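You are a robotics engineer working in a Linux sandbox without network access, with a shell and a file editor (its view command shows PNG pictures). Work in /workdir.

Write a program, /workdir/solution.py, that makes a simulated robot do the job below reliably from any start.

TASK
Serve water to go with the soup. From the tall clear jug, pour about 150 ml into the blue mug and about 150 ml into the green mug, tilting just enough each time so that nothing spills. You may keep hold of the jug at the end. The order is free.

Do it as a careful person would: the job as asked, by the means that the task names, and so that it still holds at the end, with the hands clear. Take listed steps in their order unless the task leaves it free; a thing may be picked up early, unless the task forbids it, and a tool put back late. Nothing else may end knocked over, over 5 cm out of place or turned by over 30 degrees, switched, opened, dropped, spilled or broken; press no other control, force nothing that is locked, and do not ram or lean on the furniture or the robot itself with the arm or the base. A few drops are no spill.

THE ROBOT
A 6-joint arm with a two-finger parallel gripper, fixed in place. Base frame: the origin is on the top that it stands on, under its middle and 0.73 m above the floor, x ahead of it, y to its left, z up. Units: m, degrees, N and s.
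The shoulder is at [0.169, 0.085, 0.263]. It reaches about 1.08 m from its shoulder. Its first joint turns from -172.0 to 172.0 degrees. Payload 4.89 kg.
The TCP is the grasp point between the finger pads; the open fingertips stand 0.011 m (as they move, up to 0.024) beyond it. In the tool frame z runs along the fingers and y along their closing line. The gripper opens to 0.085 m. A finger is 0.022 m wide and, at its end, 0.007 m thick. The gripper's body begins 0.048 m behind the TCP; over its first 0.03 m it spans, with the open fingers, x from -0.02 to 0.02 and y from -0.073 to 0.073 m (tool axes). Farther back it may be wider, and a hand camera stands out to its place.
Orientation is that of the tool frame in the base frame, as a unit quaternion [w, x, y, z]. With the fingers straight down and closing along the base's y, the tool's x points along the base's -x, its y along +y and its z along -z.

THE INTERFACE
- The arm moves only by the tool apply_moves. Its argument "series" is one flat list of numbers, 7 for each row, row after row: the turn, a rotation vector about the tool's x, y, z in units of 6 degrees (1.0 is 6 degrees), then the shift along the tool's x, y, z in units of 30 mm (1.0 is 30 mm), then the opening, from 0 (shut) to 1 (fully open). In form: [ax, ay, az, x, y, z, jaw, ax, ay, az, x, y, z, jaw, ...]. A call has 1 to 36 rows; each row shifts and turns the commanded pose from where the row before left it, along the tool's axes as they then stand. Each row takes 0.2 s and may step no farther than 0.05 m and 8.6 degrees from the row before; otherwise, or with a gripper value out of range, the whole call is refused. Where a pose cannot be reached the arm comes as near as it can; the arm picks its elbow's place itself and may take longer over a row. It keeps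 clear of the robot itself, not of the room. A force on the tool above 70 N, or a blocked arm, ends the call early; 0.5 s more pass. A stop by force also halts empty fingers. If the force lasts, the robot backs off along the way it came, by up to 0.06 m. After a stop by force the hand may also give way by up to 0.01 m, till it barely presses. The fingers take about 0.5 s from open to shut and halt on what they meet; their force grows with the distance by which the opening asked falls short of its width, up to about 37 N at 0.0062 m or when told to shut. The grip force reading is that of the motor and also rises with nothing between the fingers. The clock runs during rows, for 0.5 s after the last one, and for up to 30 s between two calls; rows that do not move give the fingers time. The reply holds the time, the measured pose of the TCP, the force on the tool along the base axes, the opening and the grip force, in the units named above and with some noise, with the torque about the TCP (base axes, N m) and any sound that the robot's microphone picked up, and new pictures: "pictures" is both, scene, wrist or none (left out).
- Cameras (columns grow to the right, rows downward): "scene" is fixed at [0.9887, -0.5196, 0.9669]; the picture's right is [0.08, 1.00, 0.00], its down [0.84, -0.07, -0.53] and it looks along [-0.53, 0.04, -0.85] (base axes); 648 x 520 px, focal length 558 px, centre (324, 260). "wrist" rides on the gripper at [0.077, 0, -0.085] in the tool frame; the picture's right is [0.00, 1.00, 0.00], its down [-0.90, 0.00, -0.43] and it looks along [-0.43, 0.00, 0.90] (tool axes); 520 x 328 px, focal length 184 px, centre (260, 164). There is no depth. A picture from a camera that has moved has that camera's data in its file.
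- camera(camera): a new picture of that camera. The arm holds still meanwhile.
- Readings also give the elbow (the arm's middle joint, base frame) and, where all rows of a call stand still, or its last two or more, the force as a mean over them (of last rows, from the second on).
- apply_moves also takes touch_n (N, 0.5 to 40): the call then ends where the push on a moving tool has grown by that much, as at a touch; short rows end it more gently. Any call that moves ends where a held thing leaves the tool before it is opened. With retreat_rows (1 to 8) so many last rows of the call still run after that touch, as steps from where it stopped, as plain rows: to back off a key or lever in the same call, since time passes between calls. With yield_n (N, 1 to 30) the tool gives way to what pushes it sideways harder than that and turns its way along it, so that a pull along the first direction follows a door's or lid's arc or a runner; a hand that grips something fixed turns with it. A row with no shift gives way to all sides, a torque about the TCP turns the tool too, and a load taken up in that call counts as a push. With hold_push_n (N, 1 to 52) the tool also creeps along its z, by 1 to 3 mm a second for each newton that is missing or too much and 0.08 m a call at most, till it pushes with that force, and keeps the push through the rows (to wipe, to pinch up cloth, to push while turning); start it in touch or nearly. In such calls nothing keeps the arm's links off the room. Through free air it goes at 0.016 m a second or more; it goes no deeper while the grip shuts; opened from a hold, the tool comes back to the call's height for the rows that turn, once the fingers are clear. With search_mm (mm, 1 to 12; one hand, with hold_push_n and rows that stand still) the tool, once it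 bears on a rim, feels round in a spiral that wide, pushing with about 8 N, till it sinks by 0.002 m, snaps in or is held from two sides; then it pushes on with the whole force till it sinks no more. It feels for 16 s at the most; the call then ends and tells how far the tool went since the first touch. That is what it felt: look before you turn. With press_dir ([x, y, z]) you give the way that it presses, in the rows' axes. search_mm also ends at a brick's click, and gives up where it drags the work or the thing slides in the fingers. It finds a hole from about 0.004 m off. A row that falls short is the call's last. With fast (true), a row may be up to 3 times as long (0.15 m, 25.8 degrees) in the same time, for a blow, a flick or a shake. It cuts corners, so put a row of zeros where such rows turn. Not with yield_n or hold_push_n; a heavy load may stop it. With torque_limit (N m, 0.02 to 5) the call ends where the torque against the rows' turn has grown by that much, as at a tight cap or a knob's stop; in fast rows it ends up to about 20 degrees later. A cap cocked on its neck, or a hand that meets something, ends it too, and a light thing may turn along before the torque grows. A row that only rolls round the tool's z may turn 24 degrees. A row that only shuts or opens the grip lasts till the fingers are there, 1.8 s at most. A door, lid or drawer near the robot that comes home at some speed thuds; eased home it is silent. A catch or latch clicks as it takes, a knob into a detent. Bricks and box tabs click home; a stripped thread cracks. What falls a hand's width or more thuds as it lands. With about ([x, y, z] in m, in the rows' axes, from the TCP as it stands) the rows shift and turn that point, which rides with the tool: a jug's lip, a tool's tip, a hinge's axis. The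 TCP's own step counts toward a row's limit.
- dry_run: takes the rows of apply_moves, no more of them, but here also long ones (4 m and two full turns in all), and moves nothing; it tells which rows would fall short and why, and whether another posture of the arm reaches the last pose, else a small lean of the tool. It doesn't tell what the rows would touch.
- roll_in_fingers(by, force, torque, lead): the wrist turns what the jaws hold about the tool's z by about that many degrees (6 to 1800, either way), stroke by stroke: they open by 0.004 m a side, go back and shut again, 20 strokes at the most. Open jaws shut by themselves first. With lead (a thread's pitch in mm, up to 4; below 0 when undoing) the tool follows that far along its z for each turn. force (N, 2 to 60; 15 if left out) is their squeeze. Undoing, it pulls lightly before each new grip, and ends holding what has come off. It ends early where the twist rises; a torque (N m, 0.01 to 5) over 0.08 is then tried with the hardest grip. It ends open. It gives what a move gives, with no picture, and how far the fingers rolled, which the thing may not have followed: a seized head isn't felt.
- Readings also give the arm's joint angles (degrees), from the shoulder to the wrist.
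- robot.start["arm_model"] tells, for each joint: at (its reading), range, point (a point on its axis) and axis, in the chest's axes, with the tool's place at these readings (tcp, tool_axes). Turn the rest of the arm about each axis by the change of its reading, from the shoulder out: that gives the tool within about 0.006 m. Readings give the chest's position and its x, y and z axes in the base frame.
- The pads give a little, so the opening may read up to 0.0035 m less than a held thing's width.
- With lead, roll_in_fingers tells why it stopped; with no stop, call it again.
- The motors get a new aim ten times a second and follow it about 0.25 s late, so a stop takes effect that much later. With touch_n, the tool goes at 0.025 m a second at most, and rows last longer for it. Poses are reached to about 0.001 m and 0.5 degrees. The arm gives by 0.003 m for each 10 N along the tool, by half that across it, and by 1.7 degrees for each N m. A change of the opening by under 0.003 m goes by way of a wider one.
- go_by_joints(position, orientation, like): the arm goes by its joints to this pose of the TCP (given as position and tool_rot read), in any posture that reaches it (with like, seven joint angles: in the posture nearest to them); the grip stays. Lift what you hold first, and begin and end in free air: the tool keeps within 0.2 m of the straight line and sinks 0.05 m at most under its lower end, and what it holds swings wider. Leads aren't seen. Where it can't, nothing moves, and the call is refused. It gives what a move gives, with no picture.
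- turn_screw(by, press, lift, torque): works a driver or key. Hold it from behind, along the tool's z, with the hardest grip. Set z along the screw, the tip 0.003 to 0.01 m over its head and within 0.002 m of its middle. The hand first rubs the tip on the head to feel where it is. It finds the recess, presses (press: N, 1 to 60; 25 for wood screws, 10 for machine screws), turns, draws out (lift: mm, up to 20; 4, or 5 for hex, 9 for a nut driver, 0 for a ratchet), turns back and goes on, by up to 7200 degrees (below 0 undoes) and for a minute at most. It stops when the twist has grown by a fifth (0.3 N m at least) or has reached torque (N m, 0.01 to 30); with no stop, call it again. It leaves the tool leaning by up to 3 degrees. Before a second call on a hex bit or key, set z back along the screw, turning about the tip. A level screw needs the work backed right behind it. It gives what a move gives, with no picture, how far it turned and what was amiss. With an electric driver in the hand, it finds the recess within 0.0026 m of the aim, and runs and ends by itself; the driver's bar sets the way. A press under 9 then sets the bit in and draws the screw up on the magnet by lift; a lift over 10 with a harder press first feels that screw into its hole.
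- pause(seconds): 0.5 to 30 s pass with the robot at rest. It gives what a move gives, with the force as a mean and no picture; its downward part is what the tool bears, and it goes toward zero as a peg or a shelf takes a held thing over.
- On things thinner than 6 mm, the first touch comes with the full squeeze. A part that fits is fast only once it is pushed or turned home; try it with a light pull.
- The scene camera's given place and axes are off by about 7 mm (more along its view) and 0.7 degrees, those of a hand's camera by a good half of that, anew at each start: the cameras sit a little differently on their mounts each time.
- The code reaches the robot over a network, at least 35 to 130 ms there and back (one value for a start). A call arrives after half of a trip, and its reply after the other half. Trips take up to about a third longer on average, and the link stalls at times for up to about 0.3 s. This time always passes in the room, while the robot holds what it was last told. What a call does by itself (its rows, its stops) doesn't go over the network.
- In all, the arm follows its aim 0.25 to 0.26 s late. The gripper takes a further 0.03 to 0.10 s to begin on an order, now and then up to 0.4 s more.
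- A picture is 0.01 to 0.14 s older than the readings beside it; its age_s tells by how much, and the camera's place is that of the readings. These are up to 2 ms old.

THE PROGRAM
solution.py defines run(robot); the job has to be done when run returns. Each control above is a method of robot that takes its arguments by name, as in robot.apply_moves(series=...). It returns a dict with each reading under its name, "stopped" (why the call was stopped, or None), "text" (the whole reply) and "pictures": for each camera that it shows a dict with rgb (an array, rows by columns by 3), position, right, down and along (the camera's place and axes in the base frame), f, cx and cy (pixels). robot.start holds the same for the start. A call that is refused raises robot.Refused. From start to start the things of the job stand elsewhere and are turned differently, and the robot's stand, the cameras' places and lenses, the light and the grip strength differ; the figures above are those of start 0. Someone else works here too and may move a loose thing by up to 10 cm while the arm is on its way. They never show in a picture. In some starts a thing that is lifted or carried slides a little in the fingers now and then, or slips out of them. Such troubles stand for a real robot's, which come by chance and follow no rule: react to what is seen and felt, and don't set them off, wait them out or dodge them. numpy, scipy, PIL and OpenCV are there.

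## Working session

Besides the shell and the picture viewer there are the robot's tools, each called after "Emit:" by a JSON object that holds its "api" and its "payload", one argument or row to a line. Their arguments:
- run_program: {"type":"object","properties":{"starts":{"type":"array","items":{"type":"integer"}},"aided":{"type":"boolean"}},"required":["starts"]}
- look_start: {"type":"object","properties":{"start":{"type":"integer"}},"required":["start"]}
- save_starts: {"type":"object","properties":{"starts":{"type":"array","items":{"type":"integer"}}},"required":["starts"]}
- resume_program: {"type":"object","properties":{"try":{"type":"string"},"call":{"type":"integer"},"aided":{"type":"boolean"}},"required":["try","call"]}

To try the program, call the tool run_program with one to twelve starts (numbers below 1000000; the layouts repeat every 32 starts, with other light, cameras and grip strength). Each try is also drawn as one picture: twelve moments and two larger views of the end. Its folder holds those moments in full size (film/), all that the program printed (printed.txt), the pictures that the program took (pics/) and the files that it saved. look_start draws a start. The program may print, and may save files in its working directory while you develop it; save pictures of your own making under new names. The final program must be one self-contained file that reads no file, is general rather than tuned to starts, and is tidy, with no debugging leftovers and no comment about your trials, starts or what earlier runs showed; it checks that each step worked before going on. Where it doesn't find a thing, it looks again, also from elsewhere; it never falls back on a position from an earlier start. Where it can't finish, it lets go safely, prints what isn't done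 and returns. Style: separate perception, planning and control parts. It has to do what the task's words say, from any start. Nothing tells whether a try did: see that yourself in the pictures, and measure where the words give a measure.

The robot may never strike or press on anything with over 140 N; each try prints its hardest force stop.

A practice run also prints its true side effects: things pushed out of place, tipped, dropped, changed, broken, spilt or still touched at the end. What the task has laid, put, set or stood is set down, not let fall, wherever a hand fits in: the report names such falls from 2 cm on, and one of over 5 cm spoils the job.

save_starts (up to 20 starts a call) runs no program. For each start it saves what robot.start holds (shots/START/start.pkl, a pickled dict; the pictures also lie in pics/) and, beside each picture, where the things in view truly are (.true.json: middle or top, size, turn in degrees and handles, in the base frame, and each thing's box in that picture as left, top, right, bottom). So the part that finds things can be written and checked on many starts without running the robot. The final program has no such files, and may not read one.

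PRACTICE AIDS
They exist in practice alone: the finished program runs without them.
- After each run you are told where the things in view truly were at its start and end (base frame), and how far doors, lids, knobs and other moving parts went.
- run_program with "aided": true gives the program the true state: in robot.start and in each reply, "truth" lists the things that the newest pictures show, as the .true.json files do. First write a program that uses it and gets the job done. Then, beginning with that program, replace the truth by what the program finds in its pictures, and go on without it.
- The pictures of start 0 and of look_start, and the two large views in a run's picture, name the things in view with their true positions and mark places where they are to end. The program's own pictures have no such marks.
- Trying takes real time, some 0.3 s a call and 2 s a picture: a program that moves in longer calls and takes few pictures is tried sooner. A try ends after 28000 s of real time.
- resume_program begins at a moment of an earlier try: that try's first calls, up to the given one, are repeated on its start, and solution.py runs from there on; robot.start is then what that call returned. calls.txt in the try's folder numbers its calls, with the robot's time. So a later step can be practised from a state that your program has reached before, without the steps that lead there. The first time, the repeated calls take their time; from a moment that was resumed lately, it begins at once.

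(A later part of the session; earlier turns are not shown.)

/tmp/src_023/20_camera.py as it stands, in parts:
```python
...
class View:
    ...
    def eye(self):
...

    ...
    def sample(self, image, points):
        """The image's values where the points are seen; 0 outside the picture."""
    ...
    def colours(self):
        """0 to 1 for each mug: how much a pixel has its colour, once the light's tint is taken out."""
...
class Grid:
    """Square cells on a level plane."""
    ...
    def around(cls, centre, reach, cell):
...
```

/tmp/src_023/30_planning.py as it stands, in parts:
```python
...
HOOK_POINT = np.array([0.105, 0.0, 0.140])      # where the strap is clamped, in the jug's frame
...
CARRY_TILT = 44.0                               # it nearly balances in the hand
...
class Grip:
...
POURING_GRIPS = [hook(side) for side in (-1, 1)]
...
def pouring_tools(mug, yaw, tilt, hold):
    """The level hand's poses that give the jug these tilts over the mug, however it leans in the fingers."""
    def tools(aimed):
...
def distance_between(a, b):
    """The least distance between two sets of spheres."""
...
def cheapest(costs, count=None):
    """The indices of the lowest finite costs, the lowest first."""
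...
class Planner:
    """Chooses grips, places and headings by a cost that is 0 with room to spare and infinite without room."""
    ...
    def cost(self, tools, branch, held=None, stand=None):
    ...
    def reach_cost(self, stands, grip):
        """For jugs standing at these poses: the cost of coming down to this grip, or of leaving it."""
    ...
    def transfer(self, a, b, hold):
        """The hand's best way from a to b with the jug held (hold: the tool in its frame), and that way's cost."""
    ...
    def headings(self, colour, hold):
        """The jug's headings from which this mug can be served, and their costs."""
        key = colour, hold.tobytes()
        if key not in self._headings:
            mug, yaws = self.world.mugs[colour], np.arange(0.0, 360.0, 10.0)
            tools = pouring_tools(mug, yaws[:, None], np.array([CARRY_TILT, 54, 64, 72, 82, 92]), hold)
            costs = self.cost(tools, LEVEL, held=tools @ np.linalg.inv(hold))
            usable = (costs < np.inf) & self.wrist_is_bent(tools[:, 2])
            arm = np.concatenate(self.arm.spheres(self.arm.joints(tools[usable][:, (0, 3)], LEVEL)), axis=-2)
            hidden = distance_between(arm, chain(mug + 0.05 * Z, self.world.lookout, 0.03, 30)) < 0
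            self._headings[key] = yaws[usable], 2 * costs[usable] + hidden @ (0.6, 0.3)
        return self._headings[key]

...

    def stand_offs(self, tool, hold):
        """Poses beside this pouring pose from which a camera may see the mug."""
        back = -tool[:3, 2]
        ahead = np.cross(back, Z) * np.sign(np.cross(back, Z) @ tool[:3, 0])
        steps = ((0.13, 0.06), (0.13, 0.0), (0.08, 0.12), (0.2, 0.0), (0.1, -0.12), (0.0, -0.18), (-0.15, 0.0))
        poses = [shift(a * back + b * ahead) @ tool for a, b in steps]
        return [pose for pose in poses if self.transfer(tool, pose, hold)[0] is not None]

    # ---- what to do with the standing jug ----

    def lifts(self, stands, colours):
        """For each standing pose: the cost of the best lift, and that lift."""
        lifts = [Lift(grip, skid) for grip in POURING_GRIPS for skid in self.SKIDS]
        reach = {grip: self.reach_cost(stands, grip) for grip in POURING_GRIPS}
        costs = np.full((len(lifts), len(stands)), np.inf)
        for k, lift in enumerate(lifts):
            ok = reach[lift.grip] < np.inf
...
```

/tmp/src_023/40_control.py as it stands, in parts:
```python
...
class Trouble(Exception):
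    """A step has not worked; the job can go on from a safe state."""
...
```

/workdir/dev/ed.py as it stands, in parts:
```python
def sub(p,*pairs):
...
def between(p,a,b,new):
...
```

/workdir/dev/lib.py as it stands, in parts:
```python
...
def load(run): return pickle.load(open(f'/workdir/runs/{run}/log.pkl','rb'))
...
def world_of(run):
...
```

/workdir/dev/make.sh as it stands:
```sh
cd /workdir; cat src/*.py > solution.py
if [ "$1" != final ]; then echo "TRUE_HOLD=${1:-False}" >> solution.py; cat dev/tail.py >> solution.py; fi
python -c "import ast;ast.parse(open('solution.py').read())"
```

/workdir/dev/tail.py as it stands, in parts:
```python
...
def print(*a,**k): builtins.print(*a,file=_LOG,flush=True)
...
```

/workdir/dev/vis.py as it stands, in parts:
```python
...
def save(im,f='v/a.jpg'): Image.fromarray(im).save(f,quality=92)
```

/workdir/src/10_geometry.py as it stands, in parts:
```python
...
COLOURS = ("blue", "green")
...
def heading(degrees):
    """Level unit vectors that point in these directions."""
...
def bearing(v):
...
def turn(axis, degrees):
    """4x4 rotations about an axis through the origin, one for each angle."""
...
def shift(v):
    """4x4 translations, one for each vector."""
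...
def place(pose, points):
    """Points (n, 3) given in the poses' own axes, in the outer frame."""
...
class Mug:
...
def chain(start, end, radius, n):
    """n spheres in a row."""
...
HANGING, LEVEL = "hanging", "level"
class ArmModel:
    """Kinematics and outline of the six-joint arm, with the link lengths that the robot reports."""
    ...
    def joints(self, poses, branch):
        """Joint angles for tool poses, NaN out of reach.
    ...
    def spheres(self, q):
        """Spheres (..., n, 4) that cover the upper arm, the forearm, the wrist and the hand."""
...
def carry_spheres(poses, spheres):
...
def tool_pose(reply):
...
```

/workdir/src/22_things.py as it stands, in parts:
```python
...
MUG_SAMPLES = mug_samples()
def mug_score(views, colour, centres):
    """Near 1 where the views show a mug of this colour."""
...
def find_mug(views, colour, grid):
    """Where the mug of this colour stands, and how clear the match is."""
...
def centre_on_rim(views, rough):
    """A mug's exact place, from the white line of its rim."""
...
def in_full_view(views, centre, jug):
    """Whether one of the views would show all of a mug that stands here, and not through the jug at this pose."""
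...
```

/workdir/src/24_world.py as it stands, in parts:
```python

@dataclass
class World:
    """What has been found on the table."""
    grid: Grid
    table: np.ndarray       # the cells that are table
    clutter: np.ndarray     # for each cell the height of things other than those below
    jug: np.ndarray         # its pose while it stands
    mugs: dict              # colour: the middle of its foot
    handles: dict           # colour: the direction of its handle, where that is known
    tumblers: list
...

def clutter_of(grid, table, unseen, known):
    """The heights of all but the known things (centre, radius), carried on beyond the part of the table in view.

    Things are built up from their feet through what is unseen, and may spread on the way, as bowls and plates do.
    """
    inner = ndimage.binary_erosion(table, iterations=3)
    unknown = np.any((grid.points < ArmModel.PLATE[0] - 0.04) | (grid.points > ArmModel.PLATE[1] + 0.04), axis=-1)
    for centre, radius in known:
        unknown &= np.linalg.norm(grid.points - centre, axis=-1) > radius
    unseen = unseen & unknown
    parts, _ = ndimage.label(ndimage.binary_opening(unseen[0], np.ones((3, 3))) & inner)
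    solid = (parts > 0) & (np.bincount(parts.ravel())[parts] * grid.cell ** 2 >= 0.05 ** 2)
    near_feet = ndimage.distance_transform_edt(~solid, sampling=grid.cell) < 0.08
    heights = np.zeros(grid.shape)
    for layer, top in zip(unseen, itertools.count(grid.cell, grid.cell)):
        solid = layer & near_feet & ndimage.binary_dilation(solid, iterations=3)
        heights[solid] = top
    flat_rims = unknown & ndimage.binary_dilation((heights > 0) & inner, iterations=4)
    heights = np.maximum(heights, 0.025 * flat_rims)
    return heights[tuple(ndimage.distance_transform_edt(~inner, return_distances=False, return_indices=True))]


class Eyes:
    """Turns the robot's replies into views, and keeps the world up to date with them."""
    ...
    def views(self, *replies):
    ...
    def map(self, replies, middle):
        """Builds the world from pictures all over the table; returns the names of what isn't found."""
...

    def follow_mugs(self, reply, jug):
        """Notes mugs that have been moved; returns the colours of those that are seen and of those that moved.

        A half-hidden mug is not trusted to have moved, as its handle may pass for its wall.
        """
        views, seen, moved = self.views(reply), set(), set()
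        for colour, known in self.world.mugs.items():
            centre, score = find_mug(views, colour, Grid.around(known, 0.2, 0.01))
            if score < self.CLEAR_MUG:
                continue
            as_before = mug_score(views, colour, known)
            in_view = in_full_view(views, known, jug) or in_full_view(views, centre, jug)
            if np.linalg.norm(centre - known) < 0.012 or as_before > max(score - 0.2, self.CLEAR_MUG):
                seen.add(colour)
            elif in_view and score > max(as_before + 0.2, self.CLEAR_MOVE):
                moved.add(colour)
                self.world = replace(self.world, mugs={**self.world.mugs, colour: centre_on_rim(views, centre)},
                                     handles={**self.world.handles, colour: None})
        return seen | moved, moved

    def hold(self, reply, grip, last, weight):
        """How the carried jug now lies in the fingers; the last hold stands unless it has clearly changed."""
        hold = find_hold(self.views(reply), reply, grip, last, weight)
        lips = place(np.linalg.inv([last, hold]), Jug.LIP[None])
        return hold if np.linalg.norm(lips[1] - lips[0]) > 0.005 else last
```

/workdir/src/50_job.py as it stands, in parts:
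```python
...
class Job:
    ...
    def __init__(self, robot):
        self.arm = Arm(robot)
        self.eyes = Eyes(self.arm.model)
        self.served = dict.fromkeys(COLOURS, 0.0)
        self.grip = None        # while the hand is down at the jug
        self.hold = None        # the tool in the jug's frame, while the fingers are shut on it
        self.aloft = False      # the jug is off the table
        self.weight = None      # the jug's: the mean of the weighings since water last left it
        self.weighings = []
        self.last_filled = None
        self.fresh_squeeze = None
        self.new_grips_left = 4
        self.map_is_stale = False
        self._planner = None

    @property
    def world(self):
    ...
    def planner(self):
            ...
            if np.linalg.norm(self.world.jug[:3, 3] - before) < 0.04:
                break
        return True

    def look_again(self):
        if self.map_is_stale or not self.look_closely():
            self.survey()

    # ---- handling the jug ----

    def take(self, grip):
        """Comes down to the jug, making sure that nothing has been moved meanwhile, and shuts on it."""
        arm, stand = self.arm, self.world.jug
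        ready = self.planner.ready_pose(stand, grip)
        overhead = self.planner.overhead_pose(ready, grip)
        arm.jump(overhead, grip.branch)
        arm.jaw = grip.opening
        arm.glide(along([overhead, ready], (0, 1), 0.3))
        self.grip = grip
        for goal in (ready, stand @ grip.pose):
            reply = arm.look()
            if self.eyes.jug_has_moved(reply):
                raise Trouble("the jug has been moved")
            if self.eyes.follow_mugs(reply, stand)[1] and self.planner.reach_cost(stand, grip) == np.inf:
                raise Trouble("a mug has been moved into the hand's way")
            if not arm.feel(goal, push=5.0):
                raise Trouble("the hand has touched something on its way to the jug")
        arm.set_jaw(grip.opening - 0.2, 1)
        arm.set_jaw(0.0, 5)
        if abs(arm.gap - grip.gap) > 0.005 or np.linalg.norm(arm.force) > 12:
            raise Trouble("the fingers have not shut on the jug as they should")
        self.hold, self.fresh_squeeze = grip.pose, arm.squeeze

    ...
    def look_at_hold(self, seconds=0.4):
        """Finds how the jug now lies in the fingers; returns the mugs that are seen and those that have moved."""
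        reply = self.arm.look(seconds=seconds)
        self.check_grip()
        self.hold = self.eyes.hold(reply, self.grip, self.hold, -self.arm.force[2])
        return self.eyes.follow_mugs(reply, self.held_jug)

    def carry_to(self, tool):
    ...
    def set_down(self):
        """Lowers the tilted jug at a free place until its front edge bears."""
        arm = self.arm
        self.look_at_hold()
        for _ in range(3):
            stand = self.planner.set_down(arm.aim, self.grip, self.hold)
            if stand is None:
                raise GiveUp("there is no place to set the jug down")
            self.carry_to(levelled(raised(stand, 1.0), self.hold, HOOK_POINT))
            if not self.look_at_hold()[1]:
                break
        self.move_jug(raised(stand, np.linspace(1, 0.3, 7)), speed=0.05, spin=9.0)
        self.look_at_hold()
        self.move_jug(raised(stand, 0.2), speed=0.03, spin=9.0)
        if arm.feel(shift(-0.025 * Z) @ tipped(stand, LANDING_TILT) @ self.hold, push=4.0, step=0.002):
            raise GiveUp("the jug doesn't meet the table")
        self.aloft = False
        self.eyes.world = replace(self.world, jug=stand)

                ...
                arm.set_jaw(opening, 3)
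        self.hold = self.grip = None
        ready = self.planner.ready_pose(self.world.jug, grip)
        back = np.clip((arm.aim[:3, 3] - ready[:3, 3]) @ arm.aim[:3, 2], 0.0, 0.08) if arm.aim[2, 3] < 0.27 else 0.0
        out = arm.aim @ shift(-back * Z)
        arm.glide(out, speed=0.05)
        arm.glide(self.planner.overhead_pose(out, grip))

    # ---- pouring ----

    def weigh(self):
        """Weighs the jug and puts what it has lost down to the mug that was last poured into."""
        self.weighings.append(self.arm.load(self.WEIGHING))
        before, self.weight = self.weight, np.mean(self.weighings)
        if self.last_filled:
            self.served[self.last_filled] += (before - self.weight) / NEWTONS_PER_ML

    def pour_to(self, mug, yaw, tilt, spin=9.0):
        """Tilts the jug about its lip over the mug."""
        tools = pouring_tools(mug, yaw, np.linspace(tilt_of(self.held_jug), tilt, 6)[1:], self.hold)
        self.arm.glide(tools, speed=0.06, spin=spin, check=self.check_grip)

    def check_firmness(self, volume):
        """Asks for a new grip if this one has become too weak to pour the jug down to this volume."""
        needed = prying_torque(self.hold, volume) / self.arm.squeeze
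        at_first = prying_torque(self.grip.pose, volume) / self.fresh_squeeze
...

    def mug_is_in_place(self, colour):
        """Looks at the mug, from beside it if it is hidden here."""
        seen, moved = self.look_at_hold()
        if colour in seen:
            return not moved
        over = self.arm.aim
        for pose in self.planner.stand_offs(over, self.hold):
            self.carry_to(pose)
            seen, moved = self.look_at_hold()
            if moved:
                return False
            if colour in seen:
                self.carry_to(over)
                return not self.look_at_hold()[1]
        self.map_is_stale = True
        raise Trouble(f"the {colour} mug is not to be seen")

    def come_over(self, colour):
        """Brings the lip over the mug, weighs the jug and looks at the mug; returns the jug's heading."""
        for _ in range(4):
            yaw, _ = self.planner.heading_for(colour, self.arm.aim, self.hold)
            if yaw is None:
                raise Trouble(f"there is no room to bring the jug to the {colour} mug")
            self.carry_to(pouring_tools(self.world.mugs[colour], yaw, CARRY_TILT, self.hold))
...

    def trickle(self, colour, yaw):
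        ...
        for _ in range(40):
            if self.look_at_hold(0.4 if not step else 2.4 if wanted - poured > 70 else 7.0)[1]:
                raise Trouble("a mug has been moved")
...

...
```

View /workdir/runs/025_start3138/film.png

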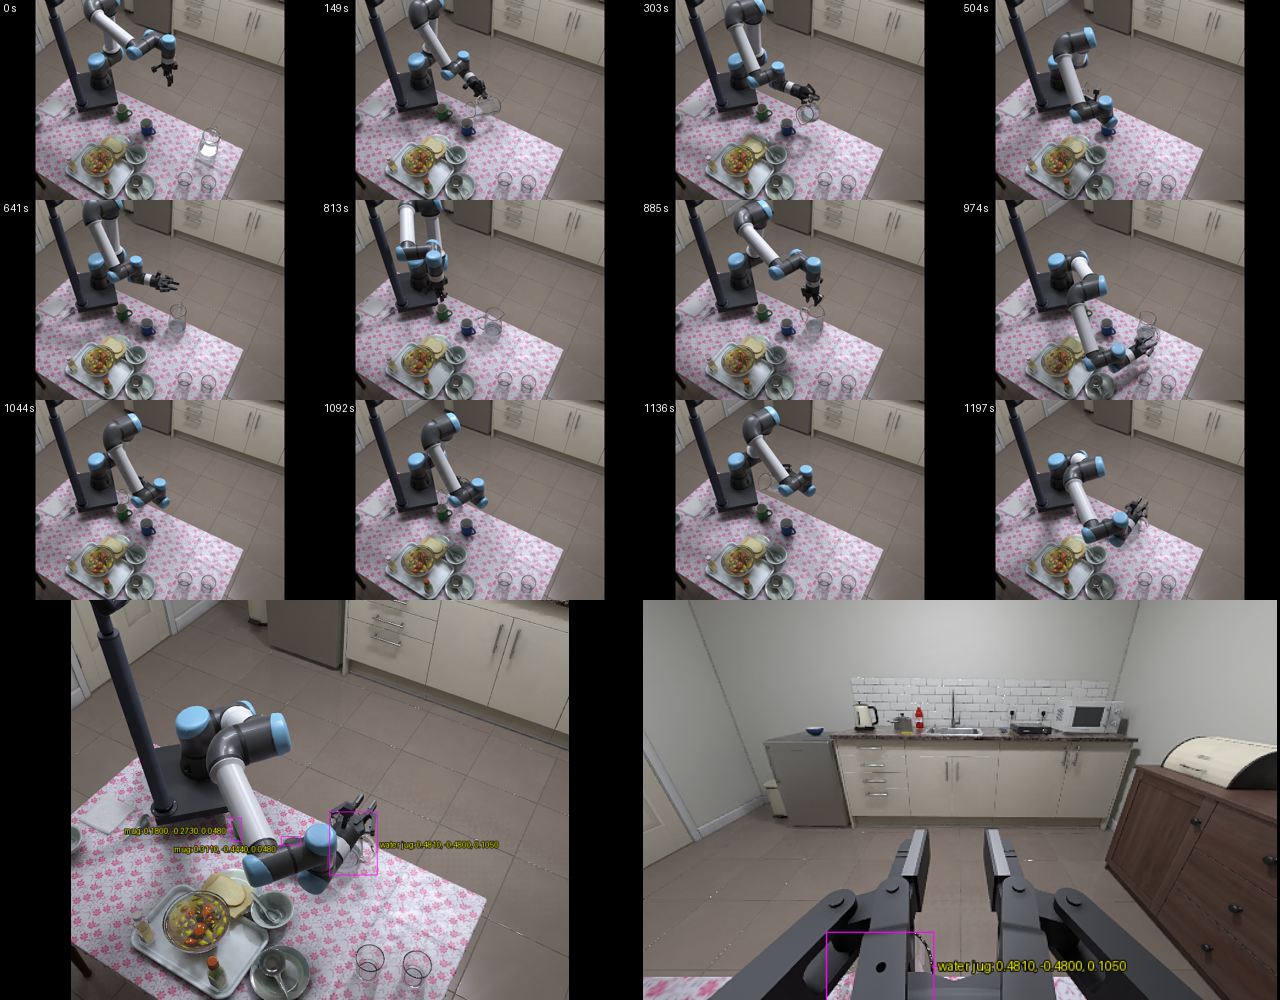

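View /workdir/runs/025_start3324/film.png

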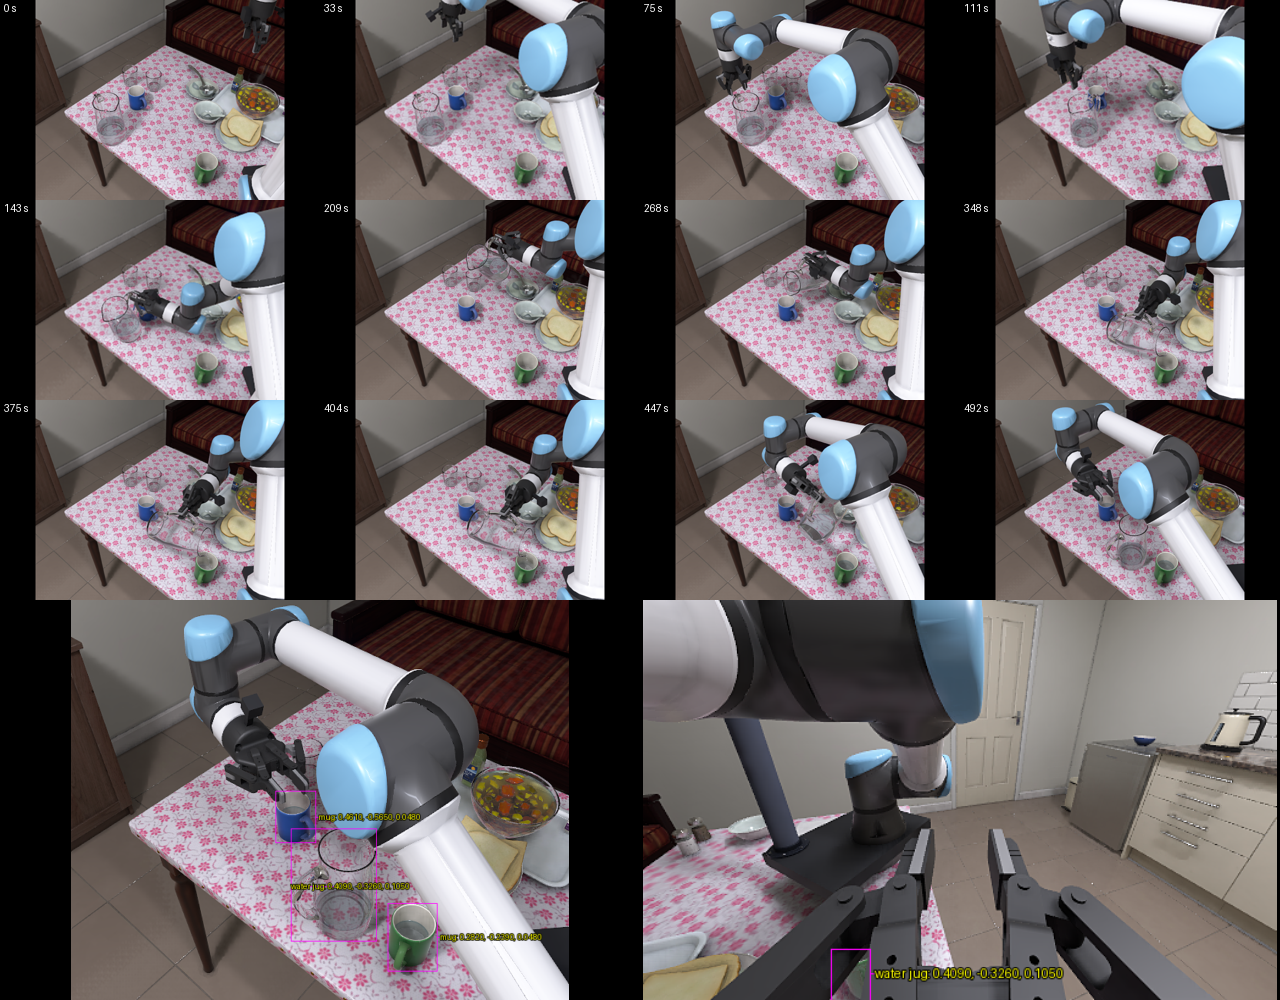

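```bash
cd /workdir; export OMP_NUM_THREADS=1; cat > /tmp/s1.py <<'E'
import glob,sys,os,json
from PIL import Image,ImageDraw
run,a,b,box,out=sys.argv[1],int(sys.argv[2]),int(sys.argv[3]),tuple(map(int,sys.argv[4].split(','))),sys.argv[5]
fs=[f for f in sorted(glob.glob(f'/workdir/runs/{run}/pics/*_scene.png')) if a<=int(os.path.basename(f)[:3])<=b]
print([os.path.basename(f)[:3] for f in fs])
w,h=box[2]-box[0],box[3]-box[1]; n=max(1,1900//w)
S=Image.new('RGB',(w*n,h*((len(fs)+n-1)//n)))
for i,f in enumerate(fs):
    im=Image.open(f).convert('RGB').crop(box); ImageDraw.Draw(im).text((3,3),os.path.basename(f)[:3],fill=(0,255,255)); S.paste(im,(i%n*w,i//n*h))
S.save(out)
E
python /tmp/s1.py 025_start3324 55 90 60,60,520,440 v/s3324.png; python /tmp/s1.py 025_start3138 60 135 40,100,480,420 v/s3138.png; sed -n 58,90p runs/025_start3324/calls.txt | tr '\n' ';'
```

```text
['074', '077', '080', '090']
['062', '064', '066', '068', '070', '072', '074', '076', '078', '080', '084', '091', '093', '094', '098', '100', '125']
58 117.6 s apply_moves;59 121.5 s go_by_joints;60 123.6 s apply_moves;61 124.6 s apply_moves;62 132.2 s apply_moves;63 133.2 s apply_moves;64 136.2 s apply_moves;65 137.1 s apply_moves;66 138.9 s apply_moves;67 142.7 s apply_moves;68 146.4 s apply_moves;69 150.8 s apply_moves;70 152.3 s pause;71 153.3 s apply_moves;72 160.6 s apply_moves;73 181.1 s pause;74 182.1 s apply_moves;75 187.1 s apply_moves;76 207.6 s pause;77 208.6 s apply_moves;78 214.6 s apply_moves;79 215.6 s apply_moves;80 219.8 s apply_moves;81 222.7 s apply_moves;82 226.2 s apply_moves;83 229.2 s apply_moves;84 232.7 s apply_moves;85 235.7 s apply_moves;86 239.3 s apply_moves;87 242.3 s apply_moves;88 246.1 s apply_moves;89 249.0 s apply_moves;90 253.1 s apply_moves;
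```

View /workdir/v/s3324.png

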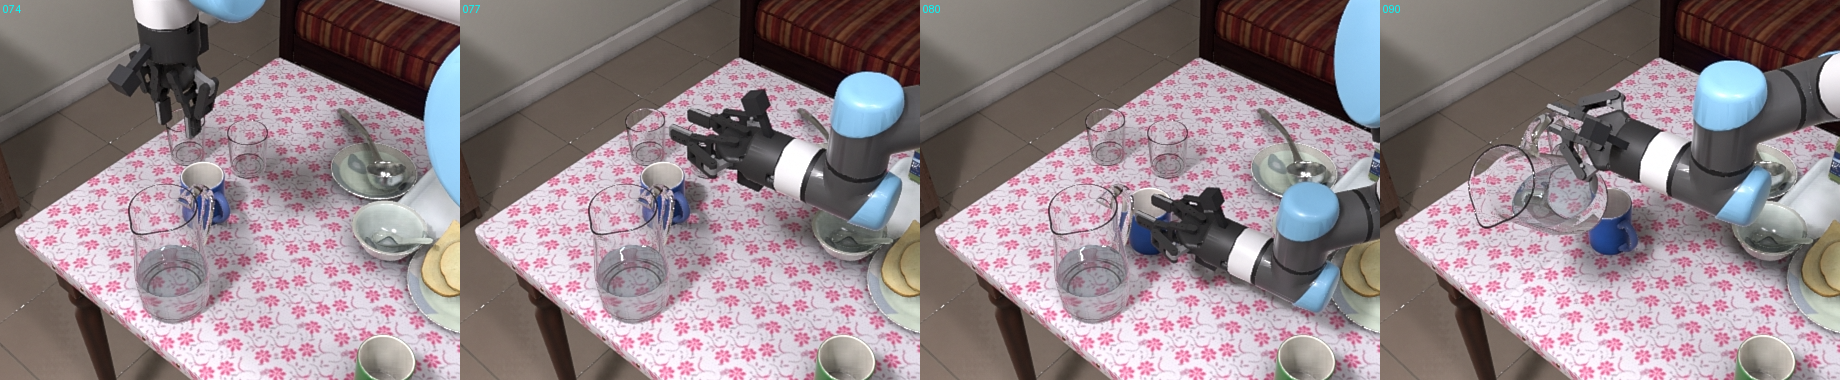

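View /workdir/v/s3138.png

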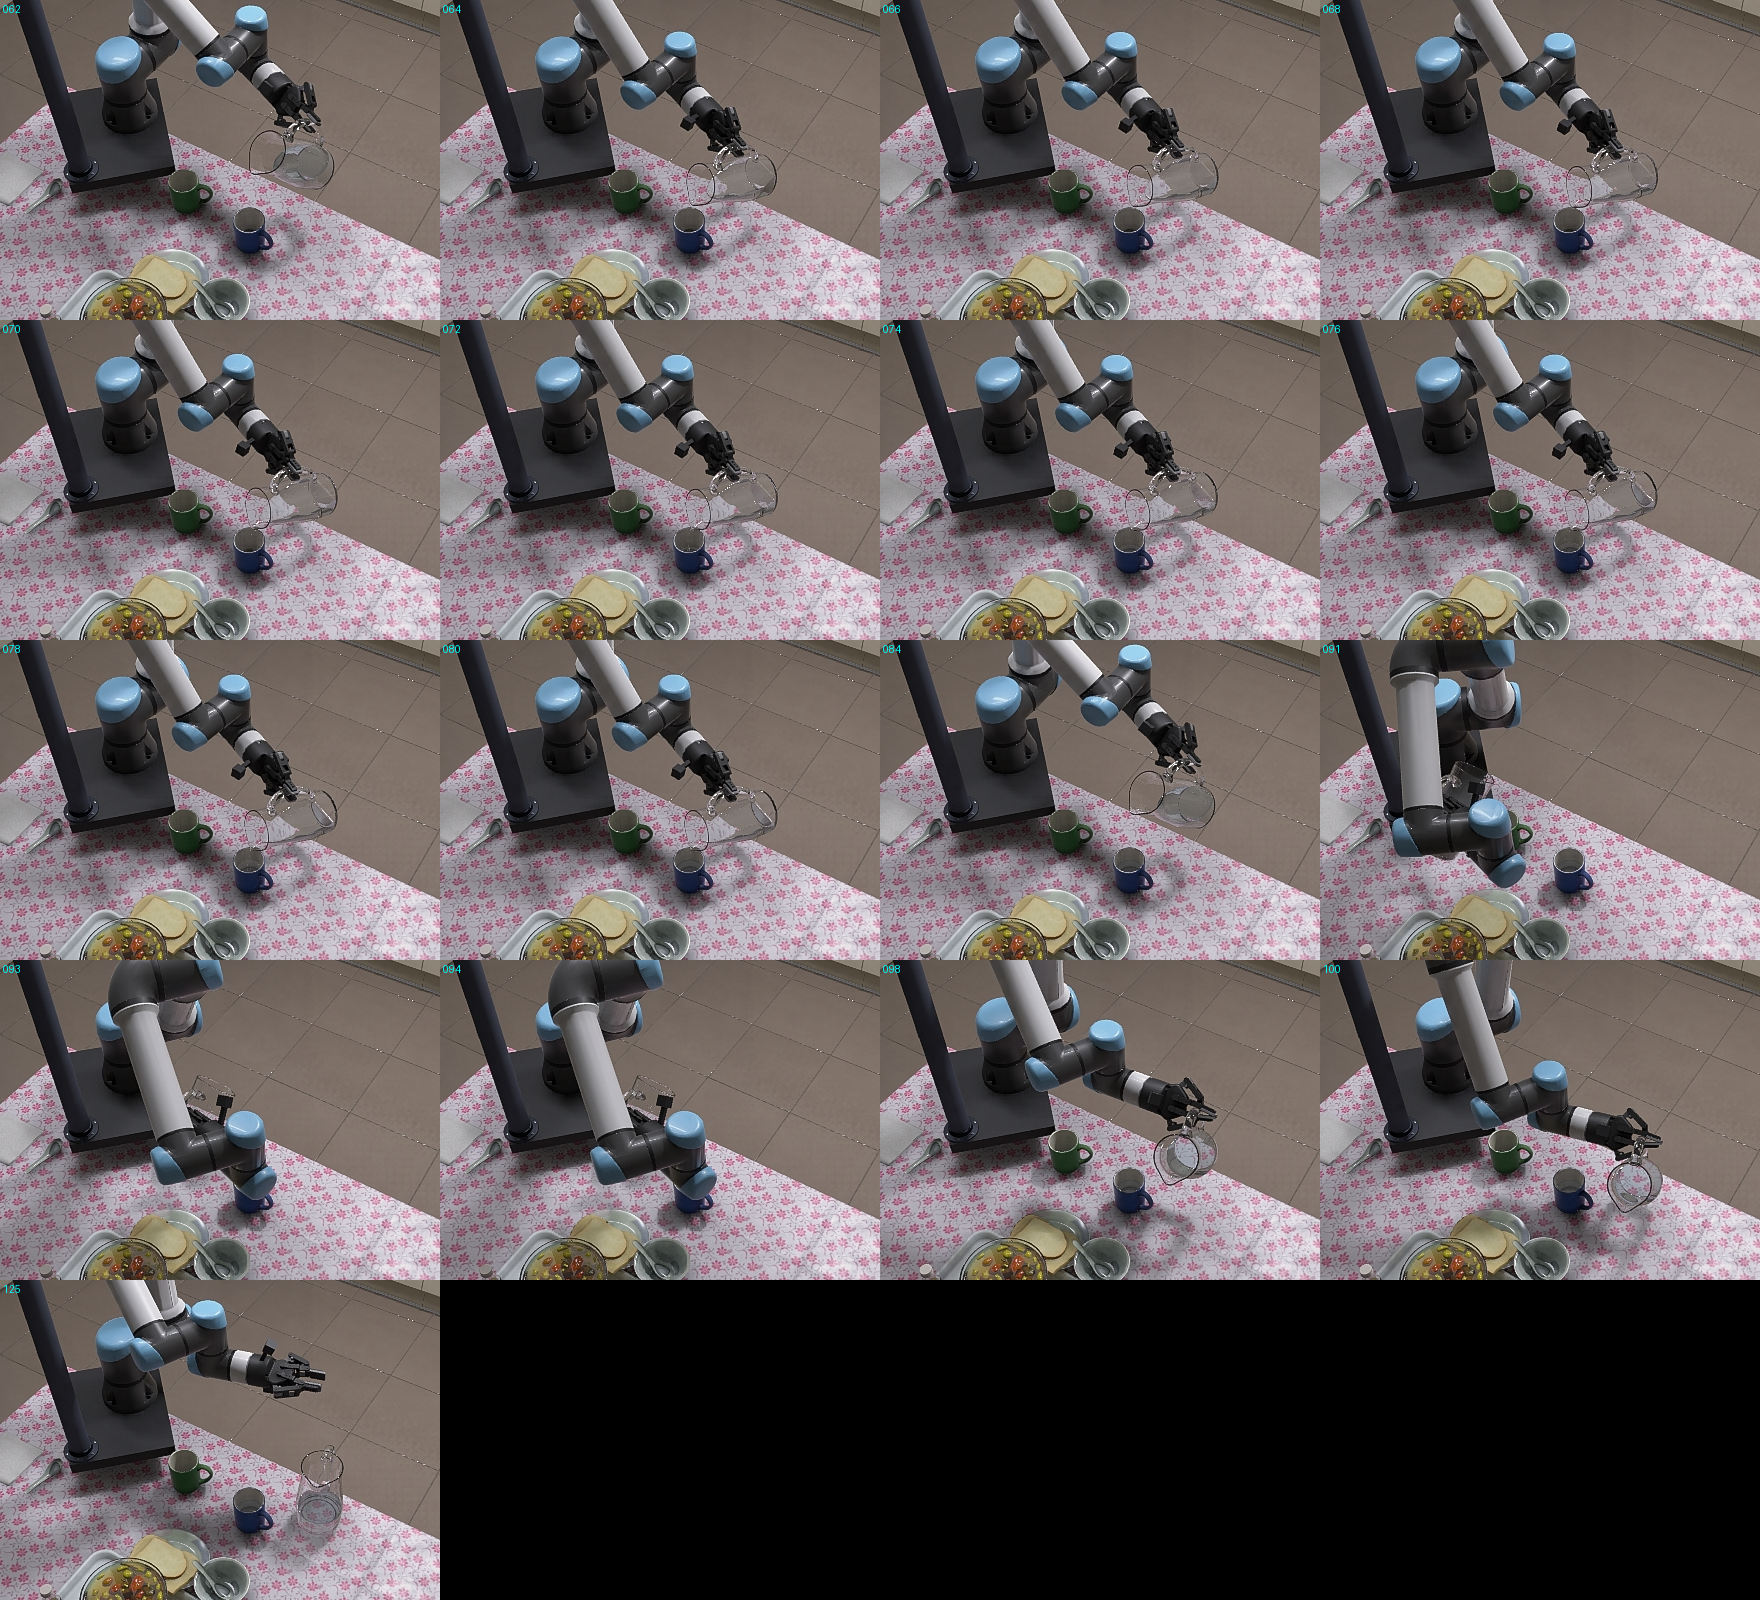

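```bash
cd /workdir; export OMP_NUM_THREADS=1; cat > dev/mugviews3.py <<'E'
exec(open('/workdir/dev/lib.py').read())
runs=sorted(os.path.basename(os.path.dirname(f)) for f in glob.glob('/workdir/runs/*/world.pkl'))
runs=[r for r in runs if r[:3] in ('016','017','019','023')]
R=np.random.default_rng(0); out=[]
def wall_sight(v,colour,centre,jug):
    toward=v.eye-centre; slant=np.clip(3*(np.hypot(*toward[:2])-Mug.RADIUS)/v.eye[2],0,1)
    pts=place(shift(centre)@turn(Z,bearing(toward)),MUG_SAMPLES[0]); axis=place(jug,np.linspace(0.03*Z,0.18*Z,6))
    clear=v.sample(v.open,pts)*(np.linalg.norm(np.linspace(pts,v.eye,60)[...,None,:]-axis,axis=-1).min(axis=(0,2))>0.06)
    return slant*clear.mean(),(v.sample(v.colours[colour],pts)*clear).sum()/(clear.sum()+1e-3)
for run in runs[int(sys.argv[1])::2]:
    L=load(run); W=world_of(run); E=Eyes(ArmModel(L[0])); E.mounts=L[-1]['mounts']
    n=[i for i,r in enumerate(L) if i>2 and 'scene' in r.get('pictures',{})][0]
    V=E.views(*[r for r in L[2:n+1] if r.get('pictures')])
    mugs={c:centre_on_rim(V,find_mug(V,c,Grid.around(k,0.1,0.01))[0]) for c,k in W.mugs.items()}
    for i,r in enumerate(L):
        if i<=n or len(r.get('pictures',{}))<2: continue
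        V=E.views(r)
        if r['hold'] is not None: jug=tool_pose(r)@np.linalg.inv(r['hold']); kind='held'
        else:
            nxt=[x for x in L[i:i+8] if x['grip'] is not None and x['finger_gap']<0.03]
            if not nxt or r['grip'] is None: continue
            jug=tool_pose(nxt[0])@np.linalg.inv(nxt[0]['grip']); kind='ready' if r['position'][2]<0.33 else 'overhead'
        for c,true in mugs.items():
            near=np.linalg.norm((true-place(jug,HOOK_POINT[None])[0])[:2])
            for k in range(1 if kind=='held' and i%4 else 5):
                d=heading(R.uniform(0,360))*R.uniform(0.04,0.1)*(k>0); known=true+d
                ce,sc=find_mug(V,c,Grid.around(known,0.2,0.01))
                out.append(dict(run=run,i=i,c=c,kind=kind,near=near,shift=np.linalg.norm(d),sc=sc,d=0 if ce is None else np.linalg.norm(ce-known),
                    err=9 if ce is None else np.linalg.norm(ce-true),before=mug_score(V,c,known),
                    full=ce is not None and (in_full_view(V,known,jug) or in_full_view(V,ce,jug)),
                    sight={v.name:wall_sight(v,c,known,jug) for v in V}))
    pickle.dump(out,open(f'/tmp/mv3_{sys.argv[1]}.pkl','wb'))
E
(timeout 560 python dev/mugviews3.py 0 & timeout 560 python dev/mugviews3.py 1; wait)
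cat > /tmp/mv3.py <<'E'
import pickle,numpy as np
o=pickle.load(open('/tmp/mv3_0.pkl','rb'))+pickle.load(open('/tmp/mv3_1.pkl','rb'))
print(len(o),len({x['run'] for x in o}))
seen=lambda x:x['sc']>0.25 and (x['d']<0.012 or x['before']>max(x['sc']-0.2,0.25))
new=lambda x:not seen(x) and x['full'] and x['sc']>max(x['before']+0.2,0.33)
old=lambda x:not seen(x) and x['sc']>max(x['before']+0.2,0.25)
def gone(x,a,b,names=('scene',)): return not seen(x) and any(x['sight'][n][0]>a and x['sight'][n][1]<b for n in names)
rules={'new':new,'old':old,'new|gone.25':lambda x:new(x) or gone(x,.25,.2),'new|gone.12':lambda x:new(x) or gone(x,.12,.2),'new|gone.25+wrist':lambda x:new(x) or gone(x,.25,.2,('scene','wrist')),
 'old|gone.25':lambda x:old(x) or gone(x,.25,.2),'old|gone.12':lambda x:old(x) or gone(x,.12,.2)}
for kind in ('overhead','ready','held'):
  for label,sel in (('near',lambda x:x['near']<0.22),('far',lambda x:x['near']>=0.22)):
    A=[x for x in o if x['kind']==kind and sel(x)]; S=[x for x in A if x['shift']]; N=[x for x in A if not x['shift']]
    print(kind,label,'shifted',len(S),'still',len(N),'confirmed still',sum(map(seen,N)),'falsely confirmed',sum(map(seen,S)))
    for n,f in rules.items(): print('     %-20s caught %.2f  false %d'%(n,np.mean([f(x) for x in S]),sum(f(x) for x in N)))
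E
python /tmp/mv3.py
```

```text
5734 36
overhead near shifted 60 still 15 confirmed still 14 falsely confirmed 0
     new                  caught 0.92  false 0
     old                  caught 1.00  false 0
     new|gone.25          caught 0.97  false 0
     new|gone.12          caught 0.97  false 0
     new|gone.25+wrist    caught 0.98  false 0
     old|gone.25          caught 1.00  false 0
     old|gone.12          caught 1.00  false 0
overhead far shifted 284 still 71 confirmed still 61 falsely confirmed 0
     new                  caught 0.81  false 0
     old                  caught 0.88  false 0
     new|gone.25          caught 0.87  false 0
     new|gone.12          caught 0.89  false 0
     new|gone.25+wrist    caught 0.89  false 1
     old|gone.25          caught 0.90  false 0
     old|gone.12          caught 0.90  false 0
ready near shifted 188 still 47 confirmed still 45 falsely confirmed 0
     new                  caught 0.85  false 0
     old                  caught 0.95  false 0
     new|gone.25          caught 0.95  false 0
     new|gone.12          caught 0.96  false 0
     new|gone.25+wrist    caught 0.96  false 0
     old|gone.25          caught 0.98  false 0
     old|gone.12          caught 0.99  false 0
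ready far shifted 828 still 207 confirmed still 169 falsely confirmed 0
     new                  caught 0.70  false 0
     old                  caught 0.81  false 0
     new|gone.25          caught 0.82  false 0
     new|gone.12          caught 0.84  false 0
     new|gone.25+wrist    caught 0.82  false 0
     old|gone.25          caught 0.87  false 0
     old|gone.12          caught 0.90  false 0
held near shifted 1132 still 1134 confirmed still 943 falsely confirmed 0
     new                  caught 0.64  false 0
     old                  caught 0.77  false 3
     new|gone.25          caught 0.80  false 14
     new|gone.12          caught 0.82  false 21
     new|gone.25+wrist    caught 0.80  false 16
     old|gone.25          caught 0.86  false 17
     old|gone.12          caught 0.88  false 24
held far shifted 836 still 932 confirmed still 774 falsely confirmed 0
     new                  caught 0.67  false 0
     old                  caught 0.73  false 0
     new|gone.25          caught 0.78  false 16
     new|gone.12          caught 0.81  false 18
     new|gone.25+wrist    caught 0.78  false 18
     old|gone.25          caught 0.82  false 16
     old|gone.12          caught 0.84  false 18
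```

View /workdir/v/ends.png

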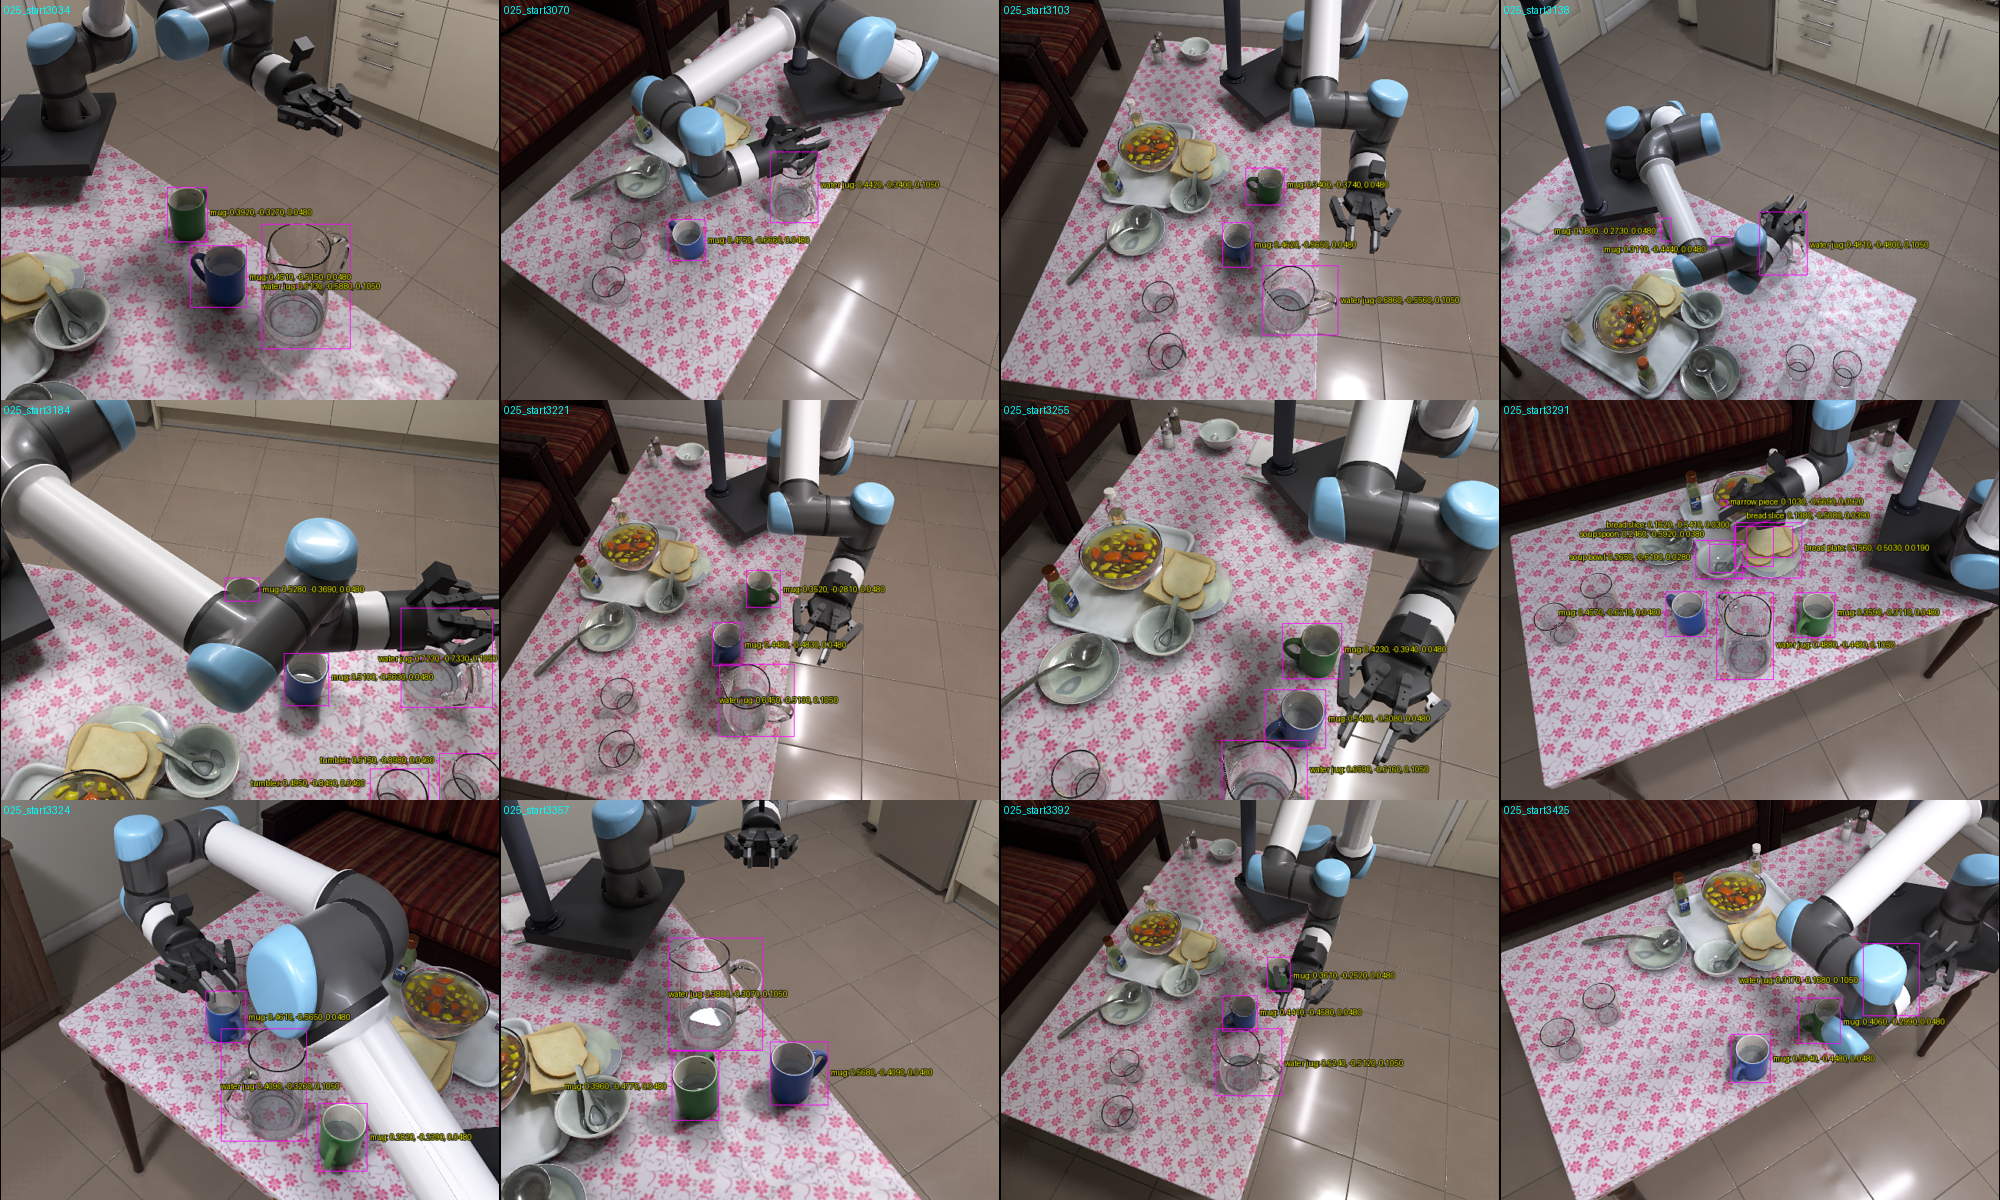

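```bash
cd /workdir; export OMP_NUM_THREADS=1; cat > /tmp/e6.py <<'E'
import sys; sys.path.insert(0,'/workdir/dev')
from ed import sub,between
sub('src/24_world.py',('from_placeholder','') ) if 0 else None
sub('src/24_world.py',('def clutter_of(','''@dataclass
class Sighting:
    """What one look has shown of the mugs, as sets of their colours; a hidden mug is in none of them."""
    in_place: set
    moved: set
    doubtful: set           # seen elsewhere, but only in part: its handle may have passed for its wall


def clutter_of('''))
between('src/24_world.py','    def follow_mugs(','    def hold(','''    def follow_mugs(self, reply, jug):
        """Tells which mugs these pictures show in their places, and notes the new places of those that have moved."""
        views, sighting = self.views(reply), Sighting(set(), set(), set())
        for colour, known in self.world.mugs.items():
            centre, score = find_mug(views, colour, Grid.around(known, 0.2, 0.01))
            if score < self.CLEAR_MUG:
                continue
            as_before = mug_score(views, colour, known)
            if np.linalg.norm(centre - known) < 0.012 or as_before > max(score - 0.2, self.CLEAR_MUG):
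                sighting.in_place.add(colour)
            elif score > as_before + 0.2:
                if score > self.CLEAR_MOVE and (in_full_view(views, known, jug) or in_full_view(views, centre, jug)):
                    sighting.moved.add(colour)
                    self.world = replace(self.world, mugs={**self.world.mugs, colour: centre_on_rim(views, centre)},
                                         handles={**self.world.handles, colour: None})
                else:
                    sighting.doubtful.add(colour)
        return sighting

''')
sub('src/30_planning.py',('''            arm = np.concatenate(self.arm.spheres(self.arm.joints(tools[usable][:, (0, 3)], LEVEL)), axis=-2)
            hidden = distance_between(arm, chain(mug + 0.05 * Z, self.world.lookout, 0.03, 30)) < 0
''','''            hidden = self.off_sight_line(self.level_arm(tools[usable][:, (0, 3)]), colour) < 0
'''),('''    # ---- pouring ----

''','''    # ---- pouring ----

    def level_arm(self, tools):
        return np.concatenate(self.arm.spheres(self.arm.joints(tools, LEVEL)), axis=-2)

    def off_sight_line(self, spheres, colour):
        """How far the spheres keep from the fixed camera's line of sight to this mug."""
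        return distance_between(spheres, chain(self.world.mugs[colour] + 0.05 * Z, self.world.lookout, 0.03, 30))

'''))
between('src/30_planning.py','    def stand_offs(','    # ---- what to do with the standing jug','''    def stand_offs(self, colour, tool, hold):
        """The poses nearest to this one at which the fixed camera gets an ever wider view past the arm at the mug."""
        far, way, swing = np.mgrid[0.06:0.5:0.06, 0:360:30, -90:91:30].reshape(3, -1)
        poses = shift(tool[:3, 3] + far[:, None] * heading(way)) @ turn(Z, swing) @ shift(-tool[:3, 3]) @ tool
        jugs = poses @ np.linalg.inv(hold)
        costs = far + np.abs(swing) / 400 + 0.1 * self.cost(poses[:, None], LEVEL, held=jugs[:, None])
        free = self.off_sight_line(np.concatenate([self.level_arm(poses), carry_spheres(jugs, self.HULL)], -2), colour)
        for width in (0.02, 0.06, 0.11):
            for k in cheapest(np.where(free > width, costs, np.inf), 40):
                costs[k] = np.inf
                if self.transfer(tool, poses[k], hold)[0] is not None:
                    yield poses[k]
                    break

''')
J='src/50_job.py'
sub(J,('''        self.map_is_stale = False
        self._planner = None
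''','''        self.map_is_stale = False
        self.doubts = set()
        self._planner = None
'''),('''    # ---- handling the jug ----
''','''    def doubt(self, reason):
        """Breaks off for a new survey, unless one has already been made for the same reason."""
        if reason not in self.doubts:
            self.doubts.add(reason)
            self.map_is_stale = True
            raise Trouble(reason)

    # ---- handling the jug ----
'''),('''            if self.eyes.follow_mugs(reply, stand)[1] and self.planner.reach_cost(stand, grip) == np.inf:
                raise Trouble("a mug has been moved into the hand's way")
''','''            mugs = self.eyes.follow_mugs(reply, stand)
            for colour in mugs.moved | mugs.doubtful:
                self.doubt(f"the {colour} mug seems to have been moved")
            if mugs.moved:
                raise Trouble("a mug has been moved")
'''),('"""Finds how the jug now lies in the fingers; returns the mugs that are seen and those that have moved."""',
'"""Finds how the jug now lies in the fingers; returns what is seen of the mugs."""'),
('''            if not self.look_at_hold()[1]:
                break''','''            if not self.look_at_hold().moved:
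                break'''),
('else 7.0)[1]:','else 7.0).moved:'))
between(J,'    def mug_is_in_place(','    def come_over(','''    def mug_is_in_place(self, colour):
        """Looks at the mug, from beside it if it is hidden here; False if a mug has been moved."""
        over, mugs = self.arm.aim, self.look_at_hold()
        if mugs.moved or colour in mugs.in_place:
            return not mugs.moved
        for pose in self.planner.stand_offs(colour, over, self.hold):
            self.carry_to(pose)
            mugs = self.look_at_hold()
            if mugs.moved:
                return False
            self.carry_to(over)
            if colour in mugs.in_place:
                break
        else:
            self.doubt(f"the {colour} mug is not to be seen")
        return not self.look_at_hold().moved

''')
E
python /tmp/e6.py; grep -n "\[1\]" src/50_job.py; cat > dev/standoffs.py <<'E'
exec(open('/workdir/dev/lib.py').read())
from collections import Counter
runs=sorted(os.path.basename(os.path.dirname(f)) for f in glob.glob('/workdir/runs/*/world.pkl'))
runs=[r for r in runs if r[:3] in ('016','017','019','023')]
C=Counter(); T=[]
for run in runs[int(sys.argv[1])::2]:
    L=load(run); W=world_of(run); P=Planner(ArmModel(L[0]),W); del L
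    for grip in POURING_GRIPS:
        for c in COLOURS:
            yaws,costs=P.headings(c,grip.pose)
            for k in np.argsort(costs)[:12:3]:
                tool=pouring_tools(W.mugs[c],yaws[k],CARRY_TILT,grip.pose)
                hid=P.off_sight_line(P.level_arm(tool),c)<0.01
                if not hid and np.random.rand()<0.8: continue
                t=time.process_time(); S=list(P.stand_offs(c,tool,grip.pose)); T.append(time.process_time()-t)
                C[bool(hid),len(S)]+=1
                if not S: print('none',run,c,yaws[k],'%.2f'%costs[k],hid,flush=True)
print(sorted(C.items()),np.percentile(T,[50,95,100]))
E
timeout 550 python dev/standoffs.py 0 > /tmp/a0 2>&1 & timeout 550 python dev/standoffs.py 1 > /tmp/a1 2>&1; wait; cat /tmp/a0 /tmp/a1
```

```text
[((False, 3), 32), ((True, 3), 47)] [0.2200772  0.64696221 0.81931862]
[((False, 3), 31), ((True, 3), 37)] [0.23811838 0.66298072 0.70160712]
```

```bash
cd /workdir; bash dev/make.sh False
```

```text
(no output)
```

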